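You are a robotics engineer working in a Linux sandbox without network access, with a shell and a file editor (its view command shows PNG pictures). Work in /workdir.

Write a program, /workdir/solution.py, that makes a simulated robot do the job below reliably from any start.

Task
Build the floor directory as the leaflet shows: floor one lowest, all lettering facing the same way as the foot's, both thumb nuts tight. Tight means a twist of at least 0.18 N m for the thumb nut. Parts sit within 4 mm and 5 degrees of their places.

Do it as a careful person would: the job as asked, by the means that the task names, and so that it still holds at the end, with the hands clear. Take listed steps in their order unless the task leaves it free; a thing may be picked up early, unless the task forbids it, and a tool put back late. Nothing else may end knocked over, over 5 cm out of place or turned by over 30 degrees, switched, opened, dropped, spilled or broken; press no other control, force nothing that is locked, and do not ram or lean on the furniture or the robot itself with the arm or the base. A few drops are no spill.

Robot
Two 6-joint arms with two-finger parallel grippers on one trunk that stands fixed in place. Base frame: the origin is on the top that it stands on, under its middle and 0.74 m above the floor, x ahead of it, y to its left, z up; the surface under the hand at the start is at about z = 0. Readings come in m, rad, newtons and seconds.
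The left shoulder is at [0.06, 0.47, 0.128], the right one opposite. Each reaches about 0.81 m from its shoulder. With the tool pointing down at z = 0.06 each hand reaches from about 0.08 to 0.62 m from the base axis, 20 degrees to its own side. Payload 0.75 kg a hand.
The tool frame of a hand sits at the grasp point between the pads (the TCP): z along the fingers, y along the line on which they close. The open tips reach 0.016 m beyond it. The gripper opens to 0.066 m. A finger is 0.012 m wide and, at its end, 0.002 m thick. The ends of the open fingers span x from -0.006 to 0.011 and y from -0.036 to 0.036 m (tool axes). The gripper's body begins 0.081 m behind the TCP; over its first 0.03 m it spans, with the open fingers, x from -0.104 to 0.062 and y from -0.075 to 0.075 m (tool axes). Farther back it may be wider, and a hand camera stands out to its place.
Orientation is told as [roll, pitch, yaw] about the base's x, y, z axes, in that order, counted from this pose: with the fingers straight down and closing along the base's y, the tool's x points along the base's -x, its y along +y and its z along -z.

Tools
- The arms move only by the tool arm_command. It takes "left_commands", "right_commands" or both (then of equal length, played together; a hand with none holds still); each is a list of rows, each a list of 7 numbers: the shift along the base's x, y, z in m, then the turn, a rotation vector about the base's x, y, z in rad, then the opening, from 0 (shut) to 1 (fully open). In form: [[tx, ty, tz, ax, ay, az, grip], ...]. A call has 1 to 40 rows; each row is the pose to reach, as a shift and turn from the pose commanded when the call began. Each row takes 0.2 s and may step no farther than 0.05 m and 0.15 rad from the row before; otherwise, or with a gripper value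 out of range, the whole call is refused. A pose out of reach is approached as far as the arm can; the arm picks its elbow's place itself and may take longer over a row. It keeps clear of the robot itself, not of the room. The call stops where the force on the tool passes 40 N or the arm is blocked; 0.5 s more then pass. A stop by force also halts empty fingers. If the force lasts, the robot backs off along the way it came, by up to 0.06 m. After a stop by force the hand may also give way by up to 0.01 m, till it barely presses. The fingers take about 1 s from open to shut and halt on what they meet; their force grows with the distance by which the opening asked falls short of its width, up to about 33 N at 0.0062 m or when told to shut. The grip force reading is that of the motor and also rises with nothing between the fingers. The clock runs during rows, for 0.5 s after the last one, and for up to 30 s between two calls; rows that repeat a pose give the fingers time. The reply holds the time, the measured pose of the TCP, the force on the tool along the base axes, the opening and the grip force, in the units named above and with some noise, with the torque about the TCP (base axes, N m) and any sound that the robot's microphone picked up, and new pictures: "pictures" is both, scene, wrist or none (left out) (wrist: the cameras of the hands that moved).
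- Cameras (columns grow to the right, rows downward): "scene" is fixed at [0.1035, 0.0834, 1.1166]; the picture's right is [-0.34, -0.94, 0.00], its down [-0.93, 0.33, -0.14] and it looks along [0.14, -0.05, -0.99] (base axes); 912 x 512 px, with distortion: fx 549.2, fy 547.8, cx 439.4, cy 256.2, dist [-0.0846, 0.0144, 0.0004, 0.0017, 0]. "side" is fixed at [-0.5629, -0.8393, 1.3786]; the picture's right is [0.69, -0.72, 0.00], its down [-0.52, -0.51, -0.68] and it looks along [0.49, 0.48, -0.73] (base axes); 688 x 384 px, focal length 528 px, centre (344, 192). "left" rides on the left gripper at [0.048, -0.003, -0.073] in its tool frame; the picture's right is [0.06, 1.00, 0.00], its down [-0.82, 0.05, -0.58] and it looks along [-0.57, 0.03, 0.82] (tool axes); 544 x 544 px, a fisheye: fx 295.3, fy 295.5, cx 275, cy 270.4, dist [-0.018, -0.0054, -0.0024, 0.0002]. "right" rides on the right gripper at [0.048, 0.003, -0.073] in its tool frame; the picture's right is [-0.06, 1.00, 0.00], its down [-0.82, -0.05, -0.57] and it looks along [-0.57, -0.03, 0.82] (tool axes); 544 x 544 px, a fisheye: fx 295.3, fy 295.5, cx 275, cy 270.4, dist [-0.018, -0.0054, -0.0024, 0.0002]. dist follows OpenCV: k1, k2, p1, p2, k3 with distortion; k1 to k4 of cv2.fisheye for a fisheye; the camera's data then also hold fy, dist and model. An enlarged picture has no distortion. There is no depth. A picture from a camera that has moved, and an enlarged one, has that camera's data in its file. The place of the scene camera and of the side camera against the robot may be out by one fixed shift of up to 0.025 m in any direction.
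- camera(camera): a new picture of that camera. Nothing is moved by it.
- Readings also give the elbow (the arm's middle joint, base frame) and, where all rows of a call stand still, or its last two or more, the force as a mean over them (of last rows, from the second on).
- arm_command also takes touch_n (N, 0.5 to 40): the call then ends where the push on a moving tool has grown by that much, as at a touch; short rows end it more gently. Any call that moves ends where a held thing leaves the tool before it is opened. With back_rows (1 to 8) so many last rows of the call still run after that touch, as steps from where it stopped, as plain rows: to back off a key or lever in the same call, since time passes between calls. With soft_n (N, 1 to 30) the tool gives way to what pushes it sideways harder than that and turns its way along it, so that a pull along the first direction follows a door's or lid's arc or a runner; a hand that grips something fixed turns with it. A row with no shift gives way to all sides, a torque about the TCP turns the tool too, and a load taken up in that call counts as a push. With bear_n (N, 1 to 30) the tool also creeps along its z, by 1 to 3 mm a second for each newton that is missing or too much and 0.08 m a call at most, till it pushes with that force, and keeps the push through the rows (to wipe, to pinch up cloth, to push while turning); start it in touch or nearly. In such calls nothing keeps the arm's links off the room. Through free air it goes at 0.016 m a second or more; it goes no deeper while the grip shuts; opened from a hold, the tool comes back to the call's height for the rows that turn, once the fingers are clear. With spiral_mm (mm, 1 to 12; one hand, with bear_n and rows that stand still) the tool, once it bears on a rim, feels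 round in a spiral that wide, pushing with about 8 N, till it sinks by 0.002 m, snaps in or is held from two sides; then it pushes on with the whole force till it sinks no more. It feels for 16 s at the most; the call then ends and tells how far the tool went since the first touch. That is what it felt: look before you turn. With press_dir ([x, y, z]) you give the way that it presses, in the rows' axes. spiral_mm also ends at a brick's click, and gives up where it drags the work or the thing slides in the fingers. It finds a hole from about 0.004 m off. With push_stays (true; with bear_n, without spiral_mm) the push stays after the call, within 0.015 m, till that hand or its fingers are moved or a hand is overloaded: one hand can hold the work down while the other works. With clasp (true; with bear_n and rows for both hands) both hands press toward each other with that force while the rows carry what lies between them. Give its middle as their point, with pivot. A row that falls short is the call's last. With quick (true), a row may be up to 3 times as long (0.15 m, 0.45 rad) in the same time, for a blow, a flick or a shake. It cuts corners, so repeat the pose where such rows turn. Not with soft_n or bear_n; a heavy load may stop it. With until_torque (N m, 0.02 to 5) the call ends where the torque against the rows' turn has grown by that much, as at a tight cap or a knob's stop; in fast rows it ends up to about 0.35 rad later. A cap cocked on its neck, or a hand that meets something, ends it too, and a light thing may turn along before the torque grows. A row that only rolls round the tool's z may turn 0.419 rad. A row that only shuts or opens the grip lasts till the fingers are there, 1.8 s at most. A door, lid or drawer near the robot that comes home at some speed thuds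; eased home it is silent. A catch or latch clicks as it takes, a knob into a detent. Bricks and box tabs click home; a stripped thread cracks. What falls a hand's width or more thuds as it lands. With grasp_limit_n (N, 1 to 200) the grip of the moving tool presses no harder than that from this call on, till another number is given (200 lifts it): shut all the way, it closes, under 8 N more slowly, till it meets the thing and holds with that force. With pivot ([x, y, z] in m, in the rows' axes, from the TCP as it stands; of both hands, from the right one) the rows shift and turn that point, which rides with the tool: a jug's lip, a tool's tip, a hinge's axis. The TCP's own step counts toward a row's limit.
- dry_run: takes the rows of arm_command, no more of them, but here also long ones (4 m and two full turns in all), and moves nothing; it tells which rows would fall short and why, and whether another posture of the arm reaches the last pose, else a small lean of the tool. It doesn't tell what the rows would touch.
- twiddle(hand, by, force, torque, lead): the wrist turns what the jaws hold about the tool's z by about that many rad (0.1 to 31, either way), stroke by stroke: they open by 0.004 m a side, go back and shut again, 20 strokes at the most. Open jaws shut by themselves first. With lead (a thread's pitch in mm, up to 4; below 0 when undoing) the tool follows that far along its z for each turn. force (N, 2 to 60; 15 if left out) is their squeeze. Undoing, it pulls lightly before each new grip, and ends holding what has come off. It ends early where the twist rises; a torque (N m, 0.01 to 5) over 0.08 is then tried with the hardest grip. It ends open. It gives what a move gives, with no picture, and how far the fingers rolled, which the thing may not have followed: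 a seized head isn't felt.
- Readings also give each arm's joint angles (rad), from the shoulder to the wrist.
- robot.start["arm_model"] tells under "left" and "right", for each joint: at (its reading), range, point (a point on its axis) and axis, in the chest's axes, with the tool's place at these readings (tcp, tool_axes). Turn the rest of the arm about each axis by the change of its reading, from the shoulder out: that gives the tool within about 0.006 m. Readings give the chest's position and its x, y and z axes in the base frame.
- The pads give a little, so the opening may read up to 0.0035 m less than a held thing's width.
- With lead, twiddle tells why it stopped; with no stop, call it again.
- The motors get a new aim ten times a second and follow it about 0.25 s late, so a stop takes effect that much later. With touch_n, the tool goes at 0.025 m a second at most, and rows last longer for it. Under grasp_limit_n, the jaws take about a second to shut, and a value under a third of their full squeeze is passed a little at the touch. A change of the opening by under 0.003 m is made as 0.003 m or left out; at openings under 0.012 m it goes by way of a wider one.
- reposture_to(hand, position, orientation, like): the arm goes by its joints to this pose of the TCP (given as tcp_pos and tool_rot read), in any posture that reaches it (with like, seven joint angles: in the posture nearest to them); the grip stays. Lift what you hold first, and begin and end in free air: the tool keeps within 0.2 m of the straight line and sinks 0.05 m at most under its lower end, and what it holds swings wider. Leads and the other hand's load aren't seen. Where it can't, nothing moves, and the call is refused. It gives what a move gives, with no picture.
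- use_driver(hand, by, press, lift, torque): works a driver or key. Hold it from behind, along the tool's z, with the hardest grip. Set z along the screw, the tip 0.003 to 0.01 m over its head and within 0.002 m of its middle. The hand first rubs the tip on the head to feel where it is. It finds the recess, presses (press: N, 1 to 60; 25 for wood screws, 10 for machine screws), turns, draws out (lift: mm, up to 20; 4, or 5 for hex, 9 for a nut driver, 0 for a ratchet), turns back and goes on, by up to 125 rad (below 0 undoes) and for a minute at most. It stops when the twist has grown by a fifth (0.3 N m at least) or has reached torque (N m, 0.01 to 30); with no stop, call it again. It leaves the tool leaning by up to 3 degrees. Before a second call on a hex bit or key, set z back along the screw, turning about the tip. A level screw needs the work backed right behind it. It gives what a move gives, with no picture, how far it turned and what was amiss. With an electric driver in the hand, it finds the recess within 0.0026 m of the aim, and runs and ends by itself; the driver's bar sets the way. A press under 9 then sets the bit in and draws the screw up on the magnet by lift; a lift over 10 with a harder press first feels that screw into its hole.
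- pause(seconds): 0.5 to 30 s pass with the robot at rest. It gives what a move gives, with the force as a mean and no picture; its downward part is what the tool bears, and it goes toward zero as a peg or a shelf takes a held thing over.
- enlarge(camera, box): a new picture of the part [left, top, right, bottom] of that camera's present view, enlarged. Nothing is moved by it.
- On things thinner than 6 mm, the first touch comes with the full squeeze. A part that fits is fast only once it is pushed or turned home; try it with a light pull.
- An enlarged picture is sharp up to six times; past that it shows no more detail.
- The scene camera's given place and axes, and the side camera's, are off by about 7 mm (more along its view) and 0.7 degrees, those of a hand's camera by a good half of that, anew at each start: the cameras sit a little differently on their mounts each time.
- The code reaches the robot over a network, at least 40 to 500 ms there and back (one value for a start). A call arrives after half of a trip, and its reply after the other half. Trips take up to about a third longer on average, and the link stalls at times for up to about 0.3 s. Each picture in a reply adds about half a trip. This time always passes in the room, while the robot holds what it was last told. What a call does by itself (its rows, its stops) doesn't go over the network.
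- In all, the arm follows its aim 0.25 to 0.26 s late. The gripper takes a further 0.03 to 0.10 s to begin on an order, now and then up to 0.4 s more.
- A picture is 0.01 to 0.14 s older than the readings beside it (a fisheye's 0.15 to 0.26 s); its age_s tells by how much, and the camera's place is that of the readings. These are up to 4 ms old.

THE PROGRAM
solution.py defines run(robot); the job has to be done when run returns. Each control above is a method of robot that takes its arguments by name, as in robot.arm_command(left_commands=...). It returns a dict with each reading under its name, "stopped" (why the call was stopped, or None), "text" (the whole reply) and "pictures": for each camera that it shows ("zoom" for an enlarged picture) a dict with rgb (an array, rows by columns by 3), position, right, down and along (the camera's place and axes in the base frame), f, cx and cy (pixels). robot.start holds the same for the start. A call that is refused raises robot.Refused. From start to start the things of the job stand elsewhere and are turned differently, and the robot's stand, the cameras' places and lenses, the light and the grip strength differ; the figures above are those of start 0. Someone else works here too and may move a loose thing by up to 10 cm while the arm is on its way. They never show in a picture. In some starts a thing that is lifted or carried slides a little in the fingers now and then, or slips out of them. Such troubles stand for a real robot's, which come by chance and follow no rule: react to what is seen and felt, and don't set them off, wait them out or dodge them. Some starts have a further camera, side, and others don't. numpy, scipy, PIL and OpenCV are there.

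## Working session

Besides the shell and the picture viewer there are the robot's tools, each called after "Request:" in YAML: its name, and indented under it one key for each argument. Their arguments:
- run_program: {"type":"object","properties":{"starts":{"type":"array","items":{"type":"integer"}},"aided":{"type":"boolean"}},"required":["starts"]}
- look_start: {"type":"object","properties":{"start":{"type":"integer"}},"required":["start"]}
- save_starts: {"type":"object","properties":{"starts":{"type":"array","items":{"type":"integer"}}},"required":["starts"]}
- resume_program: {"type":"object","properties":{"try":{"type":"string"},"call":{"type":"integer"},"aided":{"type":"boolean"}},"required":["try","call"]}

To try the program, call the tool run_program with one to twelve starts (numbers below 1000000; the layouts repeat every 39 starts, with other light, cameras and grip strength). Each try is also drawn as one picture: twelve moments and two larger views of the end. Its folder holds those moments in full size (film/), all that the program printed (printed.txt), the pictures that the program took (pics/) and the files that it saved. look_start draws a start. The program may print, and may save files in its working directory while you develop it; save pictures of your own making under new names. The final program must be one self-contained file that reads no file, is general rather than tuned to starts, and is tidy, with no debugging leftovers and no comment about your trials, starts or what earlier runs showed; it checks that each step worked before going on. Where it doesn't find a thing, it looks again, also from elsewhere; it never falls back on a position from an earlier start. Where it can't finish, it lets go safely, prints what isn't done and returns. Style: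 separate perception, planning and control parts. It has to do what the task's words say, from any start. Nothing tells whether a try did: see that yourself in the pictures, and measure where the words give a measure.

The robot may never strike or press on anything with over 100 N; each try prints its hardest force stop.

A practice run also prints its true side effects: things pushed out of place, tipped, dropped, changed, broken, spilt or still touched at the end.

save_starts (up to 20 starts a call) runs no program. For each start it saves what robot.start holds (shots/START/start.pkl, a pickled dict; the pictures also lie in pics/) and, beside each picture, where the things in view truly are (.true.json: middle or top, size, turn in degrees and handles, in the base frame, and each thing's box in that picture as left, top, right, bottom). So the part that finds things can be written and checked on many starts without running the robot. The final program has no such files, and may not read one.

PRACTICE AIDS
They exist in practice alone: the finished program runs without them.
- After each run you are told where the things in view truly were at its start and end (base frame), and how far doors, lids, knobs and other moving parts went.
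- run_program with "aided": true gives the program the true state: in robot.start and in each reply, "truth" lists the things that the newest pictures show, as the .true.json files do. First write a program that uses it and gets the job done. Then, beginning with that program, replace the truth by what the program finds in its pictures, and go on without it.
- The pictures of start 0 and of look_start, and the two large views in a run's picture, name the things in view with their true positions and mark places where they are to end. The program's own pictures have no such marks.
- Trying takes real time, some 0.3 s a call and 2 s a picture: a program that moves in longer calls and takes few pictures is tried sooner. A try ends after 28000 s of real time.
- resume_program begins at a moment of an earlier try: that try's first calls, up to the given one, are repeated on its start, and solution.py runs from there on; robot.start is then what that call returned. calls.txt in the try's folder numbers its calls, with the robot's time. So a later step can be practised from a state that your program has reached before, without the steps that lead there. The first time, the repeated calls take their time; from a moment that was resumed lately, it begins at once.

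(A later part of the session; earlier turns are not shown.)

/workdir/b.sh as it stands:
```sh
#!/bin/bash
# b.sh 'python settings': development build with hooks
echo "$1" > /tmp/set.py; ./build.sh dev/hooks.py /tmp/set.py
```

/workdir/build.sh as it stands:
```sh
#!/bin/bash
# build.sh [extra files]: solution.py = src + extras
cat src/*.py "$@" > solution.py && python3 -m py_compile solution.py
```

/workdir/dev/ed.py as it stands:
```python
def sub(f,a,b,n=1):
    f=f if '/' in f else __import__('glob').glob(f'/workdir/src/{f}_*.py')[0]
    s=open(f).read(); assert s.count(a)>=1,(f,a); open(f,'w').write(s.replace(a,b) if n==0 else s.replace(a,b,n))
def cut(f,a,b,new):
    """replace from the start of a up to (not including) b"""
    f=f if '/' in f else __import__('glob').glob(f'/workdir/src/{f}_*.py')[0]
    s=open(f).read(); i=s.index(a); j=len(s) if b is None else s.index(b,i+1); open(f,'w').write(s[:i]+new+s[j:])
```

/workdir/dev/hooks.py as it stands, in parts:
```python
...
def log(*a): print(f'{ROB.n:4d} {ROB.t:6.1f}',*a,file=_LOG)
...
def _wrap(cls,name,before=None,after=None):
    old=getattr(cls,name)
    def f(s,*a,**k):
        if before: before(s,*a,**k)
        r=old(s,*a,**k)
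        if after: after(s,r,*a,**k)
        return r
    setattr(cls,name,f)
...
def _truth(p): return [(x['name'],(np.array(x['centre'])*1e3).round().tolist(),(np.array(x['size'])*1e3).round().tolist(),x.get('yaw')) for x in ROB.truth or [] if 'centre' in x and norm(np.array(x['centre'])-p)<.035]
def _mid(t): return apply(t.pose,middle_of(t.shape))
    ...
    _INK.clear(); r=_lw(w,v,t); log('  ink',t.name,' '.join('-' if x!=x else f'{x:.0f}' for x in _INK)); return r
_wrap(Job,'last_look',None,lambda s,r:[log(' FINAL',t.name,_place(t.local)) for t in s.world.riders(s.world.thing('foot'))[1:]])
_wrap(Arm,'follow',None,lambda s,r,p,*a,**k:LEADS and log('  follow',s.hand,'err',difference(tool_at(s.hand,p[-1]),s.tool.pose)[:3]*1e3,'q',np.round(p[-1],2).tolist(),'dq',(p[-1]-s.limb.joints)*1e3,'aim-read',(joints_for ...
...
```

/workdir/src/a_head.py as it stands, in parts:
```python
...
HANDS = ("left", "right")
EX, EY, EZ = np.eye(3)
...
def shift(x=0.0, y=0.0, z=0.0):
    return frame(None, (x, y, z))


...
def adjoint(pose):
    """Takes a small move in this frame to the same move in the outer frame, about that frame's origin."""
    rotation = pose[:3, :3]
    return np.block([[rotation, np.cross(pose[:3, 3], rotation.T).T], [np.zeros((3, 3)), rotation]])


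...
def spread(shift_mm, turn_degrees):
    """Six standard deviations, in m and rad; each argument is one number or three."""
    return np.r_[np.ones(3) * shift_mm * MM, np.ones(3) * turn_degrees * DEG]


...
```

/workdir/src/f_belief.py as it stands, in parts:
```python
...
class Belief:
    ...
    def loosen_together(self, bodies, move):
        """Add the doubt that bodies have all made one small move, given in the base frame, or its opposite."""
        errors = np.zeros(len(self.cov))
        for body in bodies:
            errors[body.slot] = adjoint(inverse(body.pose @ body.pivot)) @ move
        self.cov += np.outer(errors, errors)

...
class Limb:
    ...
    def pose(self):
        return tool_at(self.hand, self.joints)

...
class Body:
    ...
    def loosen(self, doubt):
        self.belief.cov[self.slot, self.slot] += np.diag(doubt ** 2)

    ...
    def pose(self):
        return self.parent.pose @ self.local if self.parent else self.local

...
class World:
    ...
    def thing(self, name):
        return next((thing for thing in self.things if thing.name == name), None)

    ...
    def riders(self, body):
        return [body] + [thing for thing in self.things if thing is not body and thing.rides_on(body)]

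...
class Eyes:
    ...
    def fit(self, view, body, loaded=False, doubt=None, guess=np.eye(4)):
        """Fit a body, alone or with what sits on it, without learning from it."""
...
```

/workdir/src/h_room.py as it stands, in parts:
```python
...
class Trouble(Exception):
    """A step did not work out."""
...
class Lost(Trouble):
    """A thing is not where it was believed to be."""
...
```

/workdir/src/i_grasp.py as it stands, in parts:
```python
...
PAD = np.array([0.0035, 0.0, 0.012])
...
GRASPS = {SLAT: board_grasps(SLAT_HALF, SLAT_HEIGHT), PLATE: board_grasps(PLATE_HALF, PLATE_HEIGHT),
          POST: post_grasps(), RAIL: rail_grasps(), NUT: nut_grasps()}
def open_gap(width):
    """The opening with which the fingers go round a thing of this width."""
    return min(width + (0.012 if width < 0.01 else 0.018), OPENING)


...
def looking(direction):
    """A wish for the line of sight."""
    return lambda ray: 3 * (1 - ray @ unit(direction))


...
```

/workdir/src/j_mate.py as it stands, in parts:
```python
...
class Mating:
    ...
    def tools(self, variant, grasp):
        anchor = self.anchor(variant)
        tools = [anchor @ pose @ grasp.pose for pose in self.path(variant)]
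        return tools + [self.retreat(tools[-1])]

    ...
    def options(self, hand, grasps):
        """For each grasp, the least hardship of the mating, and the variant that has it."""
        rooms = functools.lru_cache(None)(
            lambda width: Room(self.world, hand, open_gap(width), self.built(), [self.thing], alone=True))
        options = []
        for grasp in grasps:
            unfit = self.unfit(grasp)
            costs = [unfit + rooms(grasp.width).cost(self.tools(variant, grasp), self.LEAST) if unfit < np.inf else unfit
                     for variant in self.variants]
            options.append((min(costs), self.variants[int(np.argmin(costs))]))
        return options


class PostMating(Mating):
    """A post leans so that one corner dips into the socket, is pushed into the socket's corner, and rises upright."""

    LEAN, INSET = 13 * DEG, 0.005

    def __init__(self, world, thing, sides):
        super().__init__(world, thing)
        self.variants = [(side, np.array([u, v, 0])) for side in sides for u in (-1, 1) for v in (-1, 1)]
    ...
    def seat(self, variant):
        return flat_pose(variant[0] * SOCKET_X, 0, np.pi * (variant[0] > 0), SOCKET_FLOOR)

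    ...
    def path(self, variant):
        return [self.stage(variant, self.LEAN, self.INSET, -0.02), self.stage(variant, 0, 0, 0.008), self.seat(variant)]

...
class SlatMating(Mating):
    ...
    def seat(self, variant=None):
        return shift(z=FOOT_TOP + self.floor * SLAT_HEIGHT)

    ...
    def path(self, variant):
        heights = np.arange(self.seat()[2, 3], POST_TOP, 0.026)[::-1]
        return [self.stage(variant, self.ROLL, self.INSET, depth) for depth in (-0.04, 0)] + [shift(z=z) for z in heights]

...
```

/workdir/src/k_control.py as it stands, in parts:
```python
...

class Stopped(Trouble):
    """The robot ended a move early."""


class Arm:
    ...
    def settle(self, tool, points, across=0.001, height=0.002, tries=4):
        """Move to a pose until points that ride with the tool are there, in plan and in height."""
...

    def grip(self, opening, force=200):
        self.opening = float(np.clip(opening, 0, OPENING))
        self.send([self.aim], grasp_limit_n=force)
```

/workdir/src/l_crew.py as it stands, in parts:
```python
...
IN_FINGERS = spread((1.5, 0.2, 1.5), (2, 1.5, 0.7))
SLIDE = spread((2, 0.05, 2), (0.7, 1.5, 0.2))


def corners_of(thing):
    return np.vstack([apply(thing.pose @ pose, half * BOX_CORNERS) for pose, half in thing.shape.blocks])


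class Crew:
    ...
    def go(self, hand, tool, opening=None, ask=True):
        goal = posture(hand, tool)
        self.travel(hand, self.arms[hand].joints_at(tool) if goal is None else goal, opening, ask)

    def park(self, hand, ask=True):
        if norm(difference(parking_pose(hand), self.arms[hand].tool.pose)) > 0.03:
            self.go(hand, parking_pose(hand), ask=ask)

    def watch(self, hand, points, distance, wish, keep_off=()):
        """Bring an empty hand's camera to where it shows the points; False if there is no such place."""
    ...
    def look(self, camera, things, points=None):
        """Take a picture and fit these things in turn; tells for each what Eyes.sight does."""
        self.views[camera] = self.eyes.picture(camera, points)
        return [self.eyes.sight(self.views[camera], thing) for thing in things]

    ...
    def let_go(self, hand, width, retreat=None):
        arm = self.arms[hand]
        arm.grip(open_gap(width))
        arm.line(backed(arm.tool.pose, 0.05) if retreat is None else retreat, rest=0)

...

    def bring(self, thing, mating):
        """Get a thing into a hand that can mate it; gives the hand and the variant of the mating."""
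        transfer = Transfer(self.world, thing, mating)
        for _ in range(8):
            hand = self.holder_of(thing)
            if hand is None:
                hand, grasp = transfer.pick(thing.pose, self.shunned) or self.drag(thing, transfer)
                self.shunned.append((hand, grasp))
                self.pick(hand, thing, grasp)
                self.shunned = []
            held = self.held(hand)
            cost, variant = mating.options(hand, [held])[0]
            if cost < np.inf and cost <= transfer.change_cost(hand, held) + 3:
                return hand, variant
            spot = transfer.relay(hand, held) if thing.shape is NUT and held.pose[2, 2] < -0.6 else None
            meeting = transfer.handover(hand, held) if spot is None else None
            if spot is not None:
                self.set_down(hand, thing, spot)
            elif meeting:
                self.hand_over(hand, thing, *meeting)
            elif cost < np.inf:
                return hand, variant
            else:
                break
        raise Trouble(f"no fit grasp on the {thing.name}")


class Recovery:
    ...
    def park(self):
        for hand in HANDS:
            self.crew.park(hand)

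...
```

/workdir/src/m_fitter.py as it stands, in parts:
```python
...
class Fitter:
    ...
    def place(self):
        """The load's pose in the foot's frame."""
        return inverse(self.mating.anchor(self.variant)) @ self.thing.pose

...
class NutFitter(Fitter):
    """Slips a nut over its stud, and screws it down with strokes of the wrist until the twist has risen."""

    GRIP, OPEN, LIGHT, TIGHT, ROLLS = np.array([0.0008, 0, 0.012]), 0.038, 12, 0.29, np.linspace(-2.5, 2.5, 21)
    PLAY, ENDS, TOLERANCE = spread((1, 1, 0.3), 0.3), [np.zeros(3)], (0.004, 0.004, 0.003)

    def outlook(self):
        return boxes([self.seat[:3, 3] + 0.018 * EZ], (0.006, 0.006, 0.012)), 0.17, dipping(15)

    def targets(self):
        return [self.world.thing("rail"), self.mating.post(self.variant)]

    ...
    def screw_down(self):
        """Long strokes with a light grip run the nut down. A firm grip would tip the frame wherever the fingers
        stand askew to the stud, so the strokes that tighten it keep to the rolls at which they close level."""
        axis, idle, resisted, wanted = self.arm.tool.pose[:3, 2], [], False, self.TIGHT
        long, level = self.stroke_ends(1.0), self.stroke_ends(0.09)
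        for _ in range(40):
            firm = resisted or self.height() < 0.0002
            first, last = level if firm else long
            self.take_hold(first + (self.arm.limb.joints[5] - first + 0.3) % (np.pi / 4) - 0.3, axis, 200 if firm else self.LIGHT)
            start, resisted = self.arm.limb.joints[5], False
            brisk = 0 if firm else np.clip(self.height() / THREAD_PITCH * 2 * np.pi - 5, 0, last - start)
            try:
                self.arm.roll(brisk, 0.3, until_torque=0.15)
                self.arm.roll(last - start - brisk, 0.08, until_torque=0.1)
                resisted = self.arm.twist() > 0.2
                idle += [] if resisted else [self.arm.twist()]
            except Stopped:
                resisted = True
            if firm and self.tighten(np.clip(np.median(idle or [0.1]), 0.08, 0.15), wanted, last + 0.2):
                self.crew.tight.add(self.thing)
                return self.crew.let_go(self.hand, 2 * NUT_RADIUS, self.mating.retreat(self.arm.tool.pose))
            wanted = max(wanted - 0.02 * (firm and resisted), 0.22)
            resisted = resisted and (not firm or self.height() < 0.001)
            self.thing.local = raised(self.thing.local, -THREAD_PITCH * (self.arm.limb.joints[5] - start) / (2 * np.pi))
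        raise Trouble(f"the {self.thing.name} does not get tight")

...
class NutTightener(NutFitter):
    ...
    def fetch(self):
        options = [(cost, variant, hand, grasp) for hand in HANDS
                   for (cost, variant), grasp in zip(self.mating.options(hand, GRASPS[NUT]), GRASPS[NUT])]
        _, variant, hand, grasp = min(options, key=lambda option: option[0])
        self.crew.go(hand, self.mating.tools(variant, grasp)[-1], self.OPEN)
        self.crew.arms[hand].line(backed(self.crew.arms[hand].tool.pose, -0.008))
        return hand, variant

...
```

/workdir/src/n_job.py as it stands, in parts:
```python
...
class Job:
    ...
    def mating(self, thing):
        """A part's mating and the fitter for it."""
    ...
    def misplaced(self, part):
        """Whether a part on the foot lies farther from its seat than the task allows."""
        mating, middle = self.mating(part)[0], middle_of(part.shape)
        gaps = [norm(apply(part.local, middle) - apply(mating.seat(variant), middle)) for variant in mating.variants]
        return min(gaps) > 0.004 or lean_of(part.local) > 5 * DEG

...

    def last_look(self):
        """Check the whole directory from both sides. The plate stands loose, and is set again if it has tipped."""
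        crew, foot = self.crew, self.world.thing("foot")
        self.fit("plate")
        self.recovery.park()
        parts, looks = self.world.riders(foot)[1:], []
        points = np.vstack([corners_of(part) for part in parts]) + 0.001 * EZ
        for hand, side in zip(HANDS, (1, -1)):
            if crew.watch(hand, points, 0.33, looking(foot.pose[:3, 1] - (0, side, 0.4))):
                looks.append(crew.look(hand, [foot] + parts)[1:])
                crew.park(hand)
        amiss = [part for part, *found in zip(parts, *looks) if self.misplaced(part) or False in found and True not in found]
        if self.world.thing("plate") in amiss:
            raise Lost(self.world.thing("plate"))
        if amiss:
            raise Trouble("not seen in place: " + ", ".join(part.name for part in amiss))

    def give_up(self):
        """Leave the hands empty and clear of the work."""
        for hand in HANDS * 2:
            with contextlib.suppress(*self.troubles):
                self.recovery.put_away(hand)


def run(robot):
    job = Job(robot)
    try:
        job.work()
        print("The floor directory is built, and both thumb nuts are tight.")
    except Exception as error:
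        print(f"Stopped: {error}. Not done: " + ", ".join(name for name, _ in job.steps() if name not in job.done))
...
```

```bash
cd /workdir; python3 - <<'E'
import sys; sys.path.insert(0,'dev')
from ed import *
sub('j','''        return options

''','''        return options

    def easiest(self):
        """The hand, the grasp and the variant with which the part is best taken hold of in its place."""
        grasps = GRASPS[self.thing.shape]
        options = [(cost + grasp.cost, hand, grasp, variant) for hand in HANDS
                   for (cost, variant), grasp in zip(self.options(hand, grasps), grasps)]
        return min(options, key=lambda option: option[0])[1:]

''')
cut('m','''        options = [(cost, variant, hand, grasp) for hand in HANDS''','''        self.crew.go(hand, self.mating.tools(variant, grasp)[-1], self.OPEN)''','''        hand, grasp, variant = self.mating.easiest()
''')
sub('l','''    def bring(self, thing, mating):''','''    def centre(self, mating):
        """Draw a built part into its place: the open fingers stand where it ought to be, and close lightly."""
        hand, grasp, variant = mating.easiest()
        self.go(hand, mating.tools(variant, grasp)[0], open_gap(grasp.width))
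        self.look(hand, [mating.thing])
        self.arms[hand].settle(mating.foot.pose @ mating.seat(variant) @ grasp.pose, [PAD], across=0.0007, tries=6)
        self.arms[hand].grip(0, LIGHT_GRIP)
        self.let_go(hand, grasp.width)

    def bring(self, thing, mating):''')
sub('l','''SLIDE = spread((2, 0.05, 2), (0.7, 1.5, 0.2))
''','''SLIDE = spread((2, 0.05, 2), (0.7, 1.5, 0.2))
''')
sub('k','''class Stopped(Trouble):''','''LIGHT_GRIP, FIRM_GRIP = 12, 200


class Stopped(Trouble):''')
sub('k','force=200','force=FIRM_GRIP')
sub('m','''GRIP, OPEN, LIGHT, TIGHT, ROLLS = np.array([0.0008, 0, 0.012]), 0.038, 12, 0.29,''','''GRIP, OPEN, TIGHT, ROLLS = np.array([0.0008, 0, 0.012]), 0.038, 0.29,''')
sub('m','200 if firm else self.LIGHT','FIRM_GRIP if firm else LIGHT_GRIP')
cut('n','''    def last_look(self):''','''    def give_up(self):''','''    def last_look(self):
        """Check the whole directory. The plate stands loose, and is set again if it has tipped. The posts have
        play in their sockets and tight nuts hold them at any lean, so the frame may need setting upright."""
        rail, plate = self.world.thing("rail"), self.world.thing("plate")
        self.fit("plate")
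        amiss = self.look_over()
        for _ in range(3):
            if abs(rail.local[1, 3]) > 0.0019:
                self.crew.centre(self.mating(rail)[0])
                amiss = self.look_over()
        if plate in amiss:
            raise Lost(plate)
        if amiss:
            raise Trouble("not seen in place: " + ", ".join(part.name for part in amiss))

    def look_over(self):
        """Look at the directory from both sides; gives the parts that are not in place."""
        crew, foot = self.crew, self.world.thing("foot")
        parts, looks = self.world.riders(foot)[1:], []
        points = np.vstack([corners_of(part) for part in parts]) + 0.001 * EZ
        self.recovery.park()
        foot.loosen(spread((1.5, 1.5, 0), (0, 0, 0.4)))
        self.world.belief.loosen_together(parts, adjoint(foot.pose @ shift(z=0.02)) @ spread(0, (0.7, 0, 0)))
        for hand, side in zip(HANDS, (1, -1)):
            if crew.watch(hand, points, 0.33, looking(foot.pose[:3, 1] - (0, side, 0.4))):
                looks.append(crew.look(hand, [foot] + parts)[1:])
                crew.park(hand)
        return [part for part, *found in zip(parts, *looks) if self.misplaced(part) or False in found and True not in found]

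''')
sub('dev/hooks.py','''_wrap(Job,'last_look',''','''_wrap(Job,'look_over',None,lambda s,r:(log(' LEAN',s.world.thing('rail').local[:3,3]*1e3,[t.name for t in r],_truth(_mid(s.world.thing('rail')))),print(f"lean {s.world.thing('rail').local[1,3]*1e3:.1f}",end=' ')))
_wrap(Job,'last_look',''')
E
grep -n "200" src/*.py | cut -c1-160; ./b.sh 'QUIT=False'; for s in 195 196 198; do echo == $s; grep -v " fit " runs/033_start$s/log.txt | grep -n "TROUBLE\|WITHDRAW\|LOSE\|TRACKED" | grep -v "torque grew" | cut -c1-200; done
```

```text
src/c_fit.py:227:            every = slice(None, None, 1 + self.count // 200)
src/d_parts.py:134:    [(0, y, -94, 23) for y in (-55, -28, 0, 28, 55)] + [(0, 0, -125, 34), (0, 0, -160, 34), (0, 0, -200, 42)]
src/gh_hunt.py:87:        random, steps, count = self.random, spine(self.shape), 32000
src/h_room.py:148:        for attempt in range(1200):
src/k_control.py:5:LIGHT_GRIP, FIRM_GRIP = 12, 200
== 195
25:  32   65.4 CLOSE_ON right first post pad[  0.   0. 196.] z[0.0, 0.0, -1.0] x[1.0, -0.0, 0.0]
51:  68  121.2 CLOSE_ON right second post pad[  0.   0. 196.] z[-0.87, 0.0, -0.5] x[0.5, 0.0, -0.9]
83: 107  190.9 CLOSE_ON left red pad[-8.6  0.  14. ] z[0.21, 0.0, -0.98] x[-1.0, 0.0, -0.2]
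113: 141  252.1 CLOSE_ON left orange pad[ 8.6  0.  14. ] z[0.34, 0.0, -0.94] x[-0.9, 0.0, -0.3]
140: 178  309.2 CLOSE_ON left yellow pad[ 8.6  0.  14. ] z[0.34, 0.0, -0.94] x[-0.9, 0.0, -0.3]
168: 216  366.6 CLOSE_ON left green pad[ 0.  0. 14.] z[0.21, 0.0, -0.98] x[-1.0, 0.0, -0.2]
196: 253  421.5 CLOSE_ON left blue pad[ 8.6  0.  14. ] z[0.21, 0.0, -0.98] x[-1.0, 0.0, -0.2]
224: 292  479.4 CLOSE_ON left purple pad[ 8.6  0.  14. ] z[0.34, 0.0, -0.94] x[-0.9, 0.0, -0.3]
251: 328  530.9 CLOSE_ON left grey pad[ 0.  0. 14.] z[0.34, 0.0, -0.94] x[-0.9, 0.0, -0.3]
282: 367  586.7 CLOSE_ON left rail pad[0. 0. 7.] z[0.34, 0.0, -0.94] x[0.9, -0.0, 0.3]
286: 371  599.1 TROUBLE the rail is not where it should be ['fetch', 'bring', 'pick', 'close_on']
290: 375  604.1  LOSE rail [231.8 -95.3  -0.1]
293: 378  610.9  LOSE rail [ 231.8  -95.3 -500. ]
302: 386  630.9  TRACKED True rail [146.7 -98.4  10.8] up [0.0, 0.04, 1.0] yaw 75 []
304: 386  630.9 CLOSE_ON left rail pad[0. 0. 7.] z[-0.34, 0.0, -0.94] x[-0.9, 0.0, 0.3]
324: 417  687.4 WITHDRAW
341: 439  711.4 CLOSE_ON right first nut pad[ 1.7  3.  10.7] z[-0.04, -0.08, -1.0] x[0.5, 0.9, -0.1]
418: 577  911.6 CLOSE_ON right second nut pad[ 1.7  3.  11.6] z[0.09, 0.15, -0.98] x[0.5, 0.9, 0.2]
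422: 594  939.5 CLOSE_ON left second nut pad[ 3.   1.7 11. ] z[0.0, 0.0, -1.0] x[0.9, 0.5, 0.0]
484: 734 1143.8 CLOSE_ON left plate pad[-11.4   0.   33. ] z[0.34, 0.0, -0.94] x[0.9, -0.0, 0.3]
== 196
24:  32   69.7 CLOSE_ON right first post pad[  0.   0. 196.] z[0.0, 0.0, -1.0] x[1.0, -0.0, 0.0]
50:  67  125.0 CLOSE_ON right second post pad[  0.   0. 196.] z[-0.5, 0.0, -0.87] x[0.9, 0.0, -0.5]
56:  79  147.0 TROUBLE no free way for the left arm ['persist', 'fit', 'work', 'post_watcher', 'watch', 'watch', 'travel']
57:  79  147.0 TROUBLE no free way for the left arm ['persist', 'fit', 'work', 'post_watcher', 'park', 'go', 'travel']
86: 115  217.8 CLOSE_ON left red pad[ 0.  0. 14.] z[0.21, 0.0, -0.98] x[-1.0, 0.0, -0.2]
115: 152  284.6 CLOSE_ON left orange pad[ 8.6  0.  14. ] z[0.34, 0.0, -0.94] x[-0.9, 0.0, -0.3]
144: 188  341.8 CLOSE_ON left yellow pad[ 8.6  0.  14. ] z[0.34, 0.0, -0.94] x[-0.9, 0.0, -0.3]
172: 224  397.5 CLOSE_ON left green pad[ 8.6  0.  14. ] z[0.34, 0.0, -0.94] x[-0.9, 0.0, -0.3]
201: 260  453.8 CLOSE_ON left blue pad[ 8.6  0.  14. ] z[0.34, 0.0, -0.94] x[-0.9, 0.0, -0.3]
228: 295  506.7 CLOSE_ON left purple pad[ 0.  0. 14.] z[0.34, 0.0, -0.94] x[-0.9, 0.0, -0.3]
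254: 330  558.7 CLOSE_ON left grey pad[ 0.  0. 14.] z[0.34, 0.0, -0.94] x[-0.9, 0.0, -0.3]
281: 369  617.0 CLOSE_ON right rail pad[0. 0. 7.] z[0.34, 0.0, -0.94] x[0.9, -0.0, 0.3]
304: 400  666.7 CLOSE_ON right first nut pad[ 0.   3.5 11. ] z[0.0, 0.0, -1.0] x[0.0, 1.0, 0.0]
363: 540  871.7 CLOSE_ON right second nut pad[ 3.  -1.7 11.3] z[0.08, -0.04, -1.0] x[0.9, -0.5, 0.1]
368: 558  910.5 CLOSE_ON left second nut pad[-3.   1.8 11. ] z[0.0, 0.0, -1.0] x[-0.9, 0.5, 0.0]
424: 688 1102.0 CLOSE_ON left plate pad[ 0.  0. 33.] z[0.5, 0.0, -0.87] x[0.9, -0.0, 0.5]
== 198
25:  32   71.6 CLOSE_ON right first post pad[  0.   0. 196.] z[0.0, 0.0, -1.0] x[1.0, -0.0, 0.0]
53:  68  135.5 CLOSE_ON right second post pad[  0.   0. 196.] z[-0.5, 0.0, -0.87] x[0.9, 0.0, -0.5]
82: 106  205.3 CLOSE_ON left red pad[-86.   0.  14.] z[0.67, 0.0, -0.74] x[0.7, -0.0, 0.7]
86: 117  234.8 CLOSE_ON right red pad[ 8.6  0.  14. ] z[-0.21, 0.0, -0.98] x[1.0, 0.0, -0.2]
116: 156  310.1 CLOSE_ON left orange pad[-86.   0.  14.] z[0.67, 0.0, -0.74] x[0.7, -0.0, 0.7]
120: 167  334.0 CLOSE_ON right orange pad[-8.6  0.  14. ] z[-0.34, 0.0, -0.94] x[0.9, 0.0, -0.3]
149: 201  392.7 CLOSE_ON left yellow pad[-86.   0.  14.] z[0.67, 0.0, -0.74] x[0.7, -0.0, 0.7]
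153: 211  416.0 CLOSE_ON right yellow pad[-8.6  0.  14. ] z[-0.34, 0.0, -0.94] x[0.9, 0.0, -0.3]
184: 247  477.8 CLOSE_ON left green pad[-86.   0.  14.] z[0.67, 0.0, -0.74] x[0.7, -0.0, 0.7]
188: 257  499.4 CLOSE_ON right green pad[-8.6  0.  14. ] z[-0.34, 0.0, -0.94] x[0.9, 0.0, -0.3]
216: 291  557.8 CLOSE_ON left blue pad[86.  0. 14.] z[-0.67, 0.0, -0.74] x[-0.7, 0.0, 0.7]
220: 302  584.3 CLOSE_ON right blue pad[-17.2   0.   14. ] z[-0.21, 0.0, -0.98] x[1.0, 0.0, -0.2]
242: 332  643.3 WITHDRAW
263: 359  690.0 CLOSE_ON left purple pad[-51.6   0.   14. ] z[0.34, 0.0, -0.94] x[0.9, -0.0, 0.3]
297: 399  764.2 CLOSE_ON left grey pad[-17.2   0.   14. ] z[0.5, 0.0, -0.87] x[0.9, -0.0, 0.5]
327: 437  826.5 CLOSE_ON right rail pad[0. 0. 7.] z[0.34, 0.0, -0.94] x[-0.9, 0.0, -0.3]
345: 464  877.0 WITHDRAW
356: 479  896.2 WITHDRAW
372: 499  921.2 CLOSE_ON right first nut pad[ 3.   1.7 11. ] z[0.0, 0.0, -1.0] x[0.9, 0.5, 0.0]
433: 637 1148.8 CLOSE_ON right second nut pad[ 3.  -1.7 11.3] z[0.08, -0.04, -1.0] x[0.9, -0.5, 0.1]
438: 655 1189.8 CLOSE_ON left second nut pad[-3.   1.7 10.4] z[0.15, -0.09, -0.98] x[-0.9, 0.5, -0.2]
497: 794 1434.6 CLOSE_ON left plate pad[-5.7  0.  33. ] z[0.67, 0.0, -0.74] x[0.7, -0.0, 0.7]
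```

Request:
resume_program:
  try: "runs/033_start108"
  call: 842
  aided: true

```text
start 108: the program ran to its end; ended at 1353 s after 24 calls; force stops 0; side effects: none; picture: runs/034_start108/film.png
truly, at the start (base frame, m): grooved post middle [0.145, -0.247, 0.123], turned 171.0 degrees; grooved post middle [0.134, -0.316, 0.123], turned -99.0 degrees; top rail middle [0.484, -0.409, 0.01], turned -90.0 degrees; floor slat middle [0.264, 0.195, 0.019], turned -70.0 degrees; floor slat middle [0.179, 0.164, 0.019], turned -70.0 degrees; floor slat middle [0.32, 0.215, 0.019], turned -70.0 degrees; floor slat middle [0.207, 0.174, 0.019], turned -70.0 degrees; floor slat middle [0.151, 0.154, 0.019], turned -70.0 degrees; floor slat middle [0.292, 0.205, 0.019], turned -70.0 degrees; floor slat middle [0.235, 0.184, 0.019], turned -70.0 degrees; welcome plate middle [0.348, 0.226, 0.029], turned -70.0 degrees; thumb nut middle [0.427, -0.108, 0.009], turned -131.0 degrees; thumb nut middle [0.412, -0.381, 0.009], turned -150.0 degrees; sign foot middle [0.33, -0.12, 0.018], turned -90.0 degrees; slat holder middle [0.25, 0.19, 0.007], turned -70.0 degrees; post holder middle [0.139, -0.282, 0.015], turned -99.0 degrees
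truly, at the end (base frame, m): grooved post middle [0.33, -0.228, 0.125], turned 90.0 degrees; grooved post middle [0.33, -0.013, 0.125], turned -91.0 degrees; top rail middle [0.329, -0.12, 0.23], turned -90.0 degrees; floor slat middle [0.33, -0.12, 0.049], turned -90.0 degrees; floor slat middle [0.33, -0.12, 0.075], turned -90.0 degrees; floor slat middle [0.33, -0.12, 0.101], turned -90.0 degrees; floor slat middle [0.33, -0.12, 0.127], turned -90.0 degrees; floor slat middle [0.33, -0.12, 0.153], turned -90.0 degrees; floor slat middle [0.33, -0.12, 0.179], turned -90.0 degrees; floor slat middle [0.33, -0.12, 0.205], turned -90.0 degrees; welcome plate middle [0.329, -0.12, 0.252], turned -90.0 degrees; thumb nut middle [0.33, -0.227, 0.238], turned 85.0 degrees; thumb nut middle [0.33, -0.013, 0.238], turned 122.0 degrees
lean -2.8 lean -0.8 done ['last look'] 866 1353
```

```bash
cd /workdir; grep -v " fit " runs/034_start108/log.txt | cut -c1-250 | head -40
```

```text
 842 1286.1 RESUMED /workdir/runs/033_start108/ck_0842_1286.0.pkl 1286.1
 842 1286.1 STEP last look
 843 1291.1  travel left [339.7 560.9 321.9] err [ 0.3 -0.9 -1.9]
 844 1295.7  travel right [ 339.1 -559.2  321.7] err [ 0.9 -0.8 -1.7]
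 845 1300.0  travel left [331.   71.1 333.8] err [ 0.7 -2.2 -3.5]
 846 1300.0   CATCHUP foot False
 846 1300.0   CATCHUP first nut False
 847 1304.7  travel left [339.  560.  320.8] err [ 1.   0.  -0.8]
 848 1308.7  travel right [ 218.8 -314.3  277.8] err [ 1.   0.2 -1.7]
 849 1308.7   CATCHUP foot False
 849 1308.7   CATCHUP second nut False
 850 1313.1  travel right [ 338.5 -562.2  321.5] err [ 1.5  2.2 -1.5]
 850 1313.1  LEAN [ -0.2  -2.8 220. ] [] [('top rail', [326.0, -120.0, 230.0], [252.0, 26.0, 20.0], -90.0), ('floor slat', [327.0, -120.0, 205.0], [208.0, 6.0, 26.0], -90.0), ('welcome plate', [326.0, -121.0, 252.0], [150.0, 6.0, 45.0], -90.0)]
 851 1317.2  travel right [ 328.9 -127.8  284.3] err [-2.   1.3 -2.9]
 860 1333.7  travel right [ 340.6 -559.3  321.3] err [-0.6 -0.7 -1.3]
 861 1338.7  travel left [ 87.3 125.  223.8] err [ 0.6 -0.7 -0.5]
 863 1343.9  travel left [342.  559.1 322.3] err [-2.   0.9 -2.3]
 864 1348.3  travel right [ 271.2 -336.1  277.7] err [ 1.2  0.5 -1.6]
 865 1348.3   CATCHUP foot False
 865 1348.3   CATCHUP rail False
 866 1353.0  travel right [ 340.2 -560.2  319.4] err [-0.2  0.2  0.6]
 866 1353.0  LEAN [ -0.2  -0.8 220. ] [] [('top rail', [329.0, -120.0, 230.0], [252.0, 26.0, 20.0], -90.0), ('floor slat', [330.0, -120.0, 205.0], [208.0, 6.0, 26.0], -90.0), ('welcome plate', [329.0, -120.0, 252.0], [150.0, 6.0, 45.0], -90.0)]
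 866 1353.0  FINAL blue [  0.  -0. 140.] [ 0.3  0.  -0.1]
 866 1353.0  FINAL orange [-0.2 -0.2 62. ] [ 1.  -0.  -0.1]
 866 1353.0  FINAL green [ -0.    0.2 114.3] [ 0.7 -0.1 -0. ]
 866 1353.0  FINAL grey [  0.1  -0.2 192. ] [ 0.1 -0.1 -0.1]
 866 1353.0  FINAL red [-0.3  0.1 36.2] [ 0.2  0.  -0.1]
 866 1353.0  FINAL purple [  0.1   0.1 165.9] [ 0.3 -0.1 -0.1]
 866 1353.0  FINAL yellow [-0.1 -0.  88.3] [ 0.  -0.1  0. ]
 866 1353.0  FINAL plate [  0.4  -0.9 230.4] [-0.1 -0.   0.1]
 866 1353.0  FINAL rail [ -0.2  -0.8 220. ] [ 0.4  0.1 -0.1]
 866 1353.0  FINAL first nut [107.9  -0.1 229.9] [ -0.5  -0.2 150. ]
 866 1353.0  FINAL second nut [-108.3    0.2  230.3] [-0.   0.4 30. ]
 866 1353.0  FINAL first post [108.3   0.3   8.2] [  0.1  -0.2 179.4]
 866 1353.0  FINAL second post [-108.3    0.1    7.9] [-0.1 -0.1  0. ]
 866 1353.0 CHECKPOINT after last look real 1940
 866 1353.0 END real 1940
```

```bash
cd /workdir; F='grep -v " fit \|CHECKPOINT\|worst\|CATCHUP"'; awk '$1>=398 && $1<=439' runs/033_start195/log.txt | eval $F | cut -c1-170; echo; awk '($1>=322 && $1<=345)||($1>=450 && $1<=499)' runs/033_start198/log.txt | eval $F | cut -c1-170; echo;  awk '$1>=67 && $1<=90' runs/033_start196/log.txt | eval $F | cut -c1-170
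```

```text
 398  656.4  travel left [339.   38.1 279.7] err [-1.   0.8  1.6]
 399  659.5  travel right [261.2 -15.4 262.3] err [-0.3 -0.4  2.4]
 401  659.5  measured [  0.6   1.6 262.4] [   1.    -1.  -179.7] sd [0.9 0.8 0.5 9.6 3.8 3.2] pad[-1.6  0.   6.9] z[-0.35, 0.02, -0.94] x[-0.9, -0.0, 0.3]
 403  663.2  hover True [-0.6 -0.  -0.8 -0.6  0.   0.2] F [-1.5  0.9 -7.1]
 405  663.2  measured [ -0.6   0.6 248. ] [   0.     0.3 -180. ] sd [0.6 0.7 0.4 8.3 2.5 3. ] pad[-1.9  0.1  6.8] z[-0.34, 0.02, -0.94] x[-0.9, -0.0, 0.3]
 406  670.4  travel right [ 439.2 -139.6  275. ] err [-0.2 -0.  -0.6]
 408  670.4  measured [ -0.7   0.6 251.3] [   0.6    0.9 -180. ] sd [0.6 0.6 0.4 7.2 2.2 2.8] pad[-2.   0.1  6.8] z[-0.34, 0.02, -0.94] x[-0.9, -0.0, 0.3]
 409  678.3  travel right [262.3 -15.7 264.1] err [-0.3  1.2  0.1]
 413  684.1  hover False [-0.8  0.8  1.6 -0.8  0.4  1.7] F [  8.3 -12.7   4.1]
 414  685.9  slide [-0.3  0.6  4.9] [ 0.2 -0.4  0.4] F [ 11.  -13.3   7.3]
 415  687.4  slide [ 0.2 -0.1  6.6] [ 0.5 -0.6  0.1] F [ 10.  -11.8  10.6]
 417  687.4  measured [  0.4   0.7 231.8] [   8.9    1.6 -179.3] sd [ 0.6  0.7  0.4 14.   2.8  3.2] pad[-2.2  0.3  6.3] z[-0.26, 0.03, -0.97] x[-1.0, -0.0, 0.3]
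 417  687.4  off [-0.1  1.4 12.6  1.  -0.1 -8.9]
 417  687.4 WITHDRAW
 418  689.9  slide [ 0.6 -0.8  0.6] [ 0.1 -0.  -0.2] F [ -9.8  12.6 -10. ]
 421  691.5  measured [  1.1  -0.2 262.8] [ -0.4   1.1 179.8] sd [ 1.1  0.7  0.4 11.3  3.6  3.3] pad[-2.1  0.2  6.5] z[-0.26, 0.02, -0.97] x[-1.0, -0.0, 0.3]
 423  695.2  hover True [-0.  -0.7 -0.2 -0.  -0.5 -0.4] F [ 12.6 -16.7   7.3]
 425  695.2  measured [  0.1  -0.1 247.7] [ -0.2  -0.7 179.9] sd [0.7 0.7 0.4 8.  2.4 3. ] pad[-2.2  0.2  6.5] z[-0.26, 0.03, -0.97] x[-1.0, -0.0, 0.3]
 429  701.6  hover False [ 0.1 -0.9  0.7  0.1 -1.   0.8] F [ 0.8 -1.5  1.1]
 430  703.3  slide [ 0.2 -0.4 -0. ] [-0.4 -0.   0.1] F [ 11.4 -16.6   6.8]
 432  703.3  measured [  0.7   0.3 229.4] [   0.1    0.2 -179.9] sd [ 0.5  0.7  0.4 12.7  2.6  3.1] pad[-2.   0.3  6.2] z[-0.26, 0.03, -0.97] x[-1.0, -0.0, 0.3]
 432  703.3  off [ 0.7  0.6 -0.4  0.7  0.  -0.8]
 433  705.7  slide [ 0.1 -0.7  3.7] [ 0.2 -0.5  0.1] F [  7.6 -12.    5.5]
 434  707.1  slide [0.8 0.7 7.3] [ 0.5 -1.   0.1] F [ 4.7 -6.  10.5]
 436  707.1  measured [  0.9   0.7 220.4] [   0.1   -0.6 -179.9] sd [ 0.5  0.6  0.4 10.4  2.5  3.1] pad[-1.9  0.1  6.5] z[-0.27, 0.02, -0.96] x[-1.0, -0.0, 0.3]
 436  707.1  off [0.9 1.  1.5 0.9 0.5 1.3]
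 439  711.4 STEP first nut
 439  711.4 CLOSE_ON right first nut pad[ 1.7  3.  10.7] z[-0.04, -0.08, -1.0] x[0.5, 0.9, -0.1]

 325  628.8  hover False [ 0.3 -0.9 -1.4  0.3 -0.9 -0.8] F [-0.2 -0.8 -5.1]
 326  630.4  slide [-0.5 -1.1  1.5] [-0.3  0.4 -0.5] F [3.1 7.9 2.4]
 327  631.8  slide [-0.7 -1.1  1.2] [-0.2  0.3 -0.2] F [3.3 9.5 3.7]
 328  633.2  slide [ 0.3  0.5 -0.9] [-0.2  0.2 -0.4] F [ 5.9 12.2  3.8]
 329  637.5  slide [0.3 1.  0.1] [ 0.2  0.1 -0. ] F [ -5.7 -10.9  -7.5]
 330  643.3  slide [ 0.4 -0.4 -0.2] [ 0.2  0.1 -0.5] F [ -9.6 -12.3  -7.9]
 332  643.3  measured [  4.9  -0.6 208. ] [  0.6 -10.3  -0.5] sd [ 1.2  0.7  0.6 23.   6.9  3.5] pad[-19.1  -0.1  14.3] z[-0.36, -0.02, -0.93] x[0.9, -0.0, -0.4]
 332  643.3  off [  6.6   0.5 -15.7   3.2  -1.6  21.6]
 332  643.3 WITHDRAW
 333  647.1  slide [0.5 0.9 0.3] [-0.1  0.  -0.4] F [-10.1 -15.5 -12. ]
 336  650.5  measured [  1.5   0.9 260.3] [33.1 -0.  -0.1] sd [ 0.8  0.7  0.7 22.2  4.5  3.3] pad[-20.3  -0.2  13.7] z[-0.36, -0.03, -0.93] x[0.9, -0.0, -0.4]
 336  650.5   ink blue 205 206 9 - - - 6 7 5 - - -
 340  658.5  hover False [ 0.5  1.5 -0.7  0.5 -0.  -0.7] F [2.9 3.6 1.8]
 342  658.5  measured [  0.    1.9 245.2] [33.2 -0.2  0.1] sd [ 0.7  0.6  0.6 14.6  3.4  2.8] pad[-20.2  -0.2  14.1] z[-0.36, -0.03, -0.93] x[0.9, -0.0, -0.4]
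 450  861.3  travel left [235.2  26.7 271.9] err [ 0.8 -1.7 -3.5]
 452  861.3  measured [  0.9   0.4 261.9] [   0.8    0.7 -180. ] sd [1.1 0.7 0.5 7.9 2.9 3.3] pad[-0.  -0.   7.2] z[0.34, -0.0, -0.94] x[-0.9, -0.0, -0.3]
 454  865.8  hover True [ 0.4  0.  -1.1  0.4  0.8 -1.4] F [ 2.   2.6 -3.9]
 456  865.8  measured [  0.8   0.4 249.1] [  0.4  -0.1 179.9] sd [0.7 0.7 0.4 6.6 2.5 3.1] pad[ 0.6 -0.1  7. ] z[0.34, -0.0, -0.94] x[-0.9, 0.0, -0.3]
 460  873.5  hover False [-1.3  1.8 -1.5 -1.3  1.1 -1.8] F [-8.4 -9.6 -8. ]
 461  875.4  slide [-0.2  0.7  2.4] [ 0.3  0.2 -0.1] F [ 8.8 12.2  6.8]
 462  877.0  slide [0.3 0.3 3.1] [ 0.4  0.4 -0.2] F [ 9.6 12.   7.6]
 464  877.0  measured [  0.4   0.1 231. ] [ -9.1  -1.1 179.6] sd [0.6 0.7 0.4 8.5 2.9 3.4] pad[-0.1  0.   7. ] z[0.44, 0.0, -0.9] x[-0.9, 0.0, -0.4]
 464  877.0  off [ -0.2  -0.2  11.9   0.9   0.5 -10. ]
 464  877.0 WITHDRAW
 465  880.3  slide [0.3 0.4 0. ] [ 0.3 -0.   0.2] F [-8.8 -9.6 -9.2]
 468  882.1  measured [  0.3  -1.4 264.4] [  0.1   0.4 180. ] sd [0.9 0.7 0.4 8.9 3.  3.4] pad[ 0.4 -0.1  6.5] z[0.44, -0.0, -0.9] x[-0.9, -0.0, -0.4]
 470  886.6  hover True [ 0.9 -0.1  0.   0.9 -0.4 -0.4] F [ 3.9  2.8 -1.1]
 472  886.6  measured [  1.2  -0.3 249.6] [   0.     0.1 -179.8] sd [0.7 0.7 0.4 6.9 2.4 3.1] pad[ 0.5 -0.1  6.7] z[0.44, -0.0, -0.9] x[-0.9, -0.0, -0.4]
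 476  894.4  hover False [ 1.5  0.2  1.1  1.5  0.6 -0.3] F [-7.8 -9.  -8.1]
 477  896.2  slide [-0.5 -0.1  0.8] [-0.1 -0.   0.2] F [5.8 7.1 7.4]
 479  896.2  measured [ -0.3  -0.6 230.6] [  -8.7    0.1 -179.6] sd [ 0.7  0.7  0.4 10.3  2.9  3.3] pad[ 1.1 -0.1  6.9] z[0.35, 0.0, -0.94] x[-0.9, -0.0, -0.4]
 479  896.2  off [-0.8 -0.2 -9.8  0.2 -1.  11.1]
 479  896.2 WITHDRAW
 480  899.5  slide [1.  0.4 0.3] [ 0.2 -0.  -0. ] F [-7.9 -9.7 -8.4]
 483  901.4  measured [  0.    0.  264.3] [  -0.2    1.1 -179.9] sd [1.  0.7 0.4 9.6 3.  3.3] pad[ 1.2 -0.   6.8] z[0.35, 0.01, -0.94] x[-0.9, 0.0, -0.3]
 485  906.0  hover True [-0.1 -0.9 -0.8 -0.1 -0.2 -0.9] F [8.1 9.7 4.4]
 487  906.0  measured [ -0.7  -1.  248.6] [ -0.1   0.7 179.9] sd [0.7 0.7 0.4 7.5 2.4 3.1] pad[ 0.9 -0.   6.8] z[0.35, 0.0, -0.94] x[-0.9, 0.0, -0.4]
 490  912.1  hover True [ 0.1  0.3  0.4  0.1 -0.1  1.1] F [0.9 2.4 0.2]
 491  913.9  slide [-0.2  0.7  1. ] [ 0.1 -0.1  0.3] F [ 8.  11.3  6.2]
 493  913.9  measured [ -0.5   0.4 230.7] [   0.2   -0.6 -179.7] sd [0.6 0.7 0.4 8.8 2.6 3.3] pad[ 0.4 -0.1  6.8] z[0.35, -0.0, -0.94] x[-0.9, -0.0, -0.3]
 493  913.9  off [-0.5  0.8  0.9 -0.5 -0.1  0.4]
 494  917.1  slide [-0.4  0.8  1.1] [-0.1  0.   0.2] F [ 9.5 12.   3.9]
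 496  917.1  measured [ -0.2   0.2 219.5] [  -0.1   -0.3 -179.7] sd [0.6 0.7 0.4 9.1 2.7 3.2] pad[ 0.6 -0.2  6.8] z[0.35, -0.0, -0.94] x[-0.9, -0.0, -0.3]
 496  917.1  off [-0.2  0.7  0.4 -0.2 -0.3  0.6]
 499  921.2 STEP first nut
 499  921.2 CLOSE_ON right first nut pad[ 3.   1.7 11. ] z[0.0, 0.0, -1.0] x[0.9, 0.5, 0.0]

  67  125.0 STEP second post
  67  125.0 CLOSE_ON right second post pad[  0.   0. 196.] z[-0.5, 0.0, -0.87] x[0.9, 0.0, -0.5]
  69  133.0  travel right [ 275.3 -345.4  269.6] err [ 0.2  0.3 -3.5]
  75  140.2  held pad[ -0.9   0.  195.1] z[-0.5, 0.0, -0.86] x[0.9, 0.0, -0.5] gap 19.7
  77  142.3 BROUGHT ('right', (-1, array([ 1, -1,  0])))
  79  147.0  travel right [238.8  46.6 250.3] err [-1.  -0.4  5.7]
  79  147.0 TROUBLE no free way for the left arm ['persist', 'fit', 'work', 'post_watcher', 'watch', 'watch', 'travel']
  79  147.0 TROUBLE no free way for the left arm ['persist', 'fit', 'work', 'post_watcher', 'park', 'go', 'travel']
  79  147.0 RECOVER []
  83  164.4  travel right [ 342.2 -557.9  320. ] err [-2.2 -2.1 -0. ]
  84  170.3  travel left [341.6 560.1 319.3] err [-1.6 -0.1  0.7]
  85  170.3 RECOVERED
  85  170.3 BROUGHT ('right', (-1, array([ 1, -1,  0])))
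  87  176.9  travel right [238.   45.9 252.5] err [-0.1  0.2  3.5]
  88  182.0  travel left [333.6 178.  102.5] err [-0.6 -0.8  0.4]
  90  182.0  measured [-111.     3.8   55.4] [12.9 12.9 -0. ] sd [1.  0.5 0.3 3.3 5.9 9. ] pad[  0.1  -0.1 195.1] z[-0.5, -0.01, -0.87] x[0.9, 0.0, -0.5]
```

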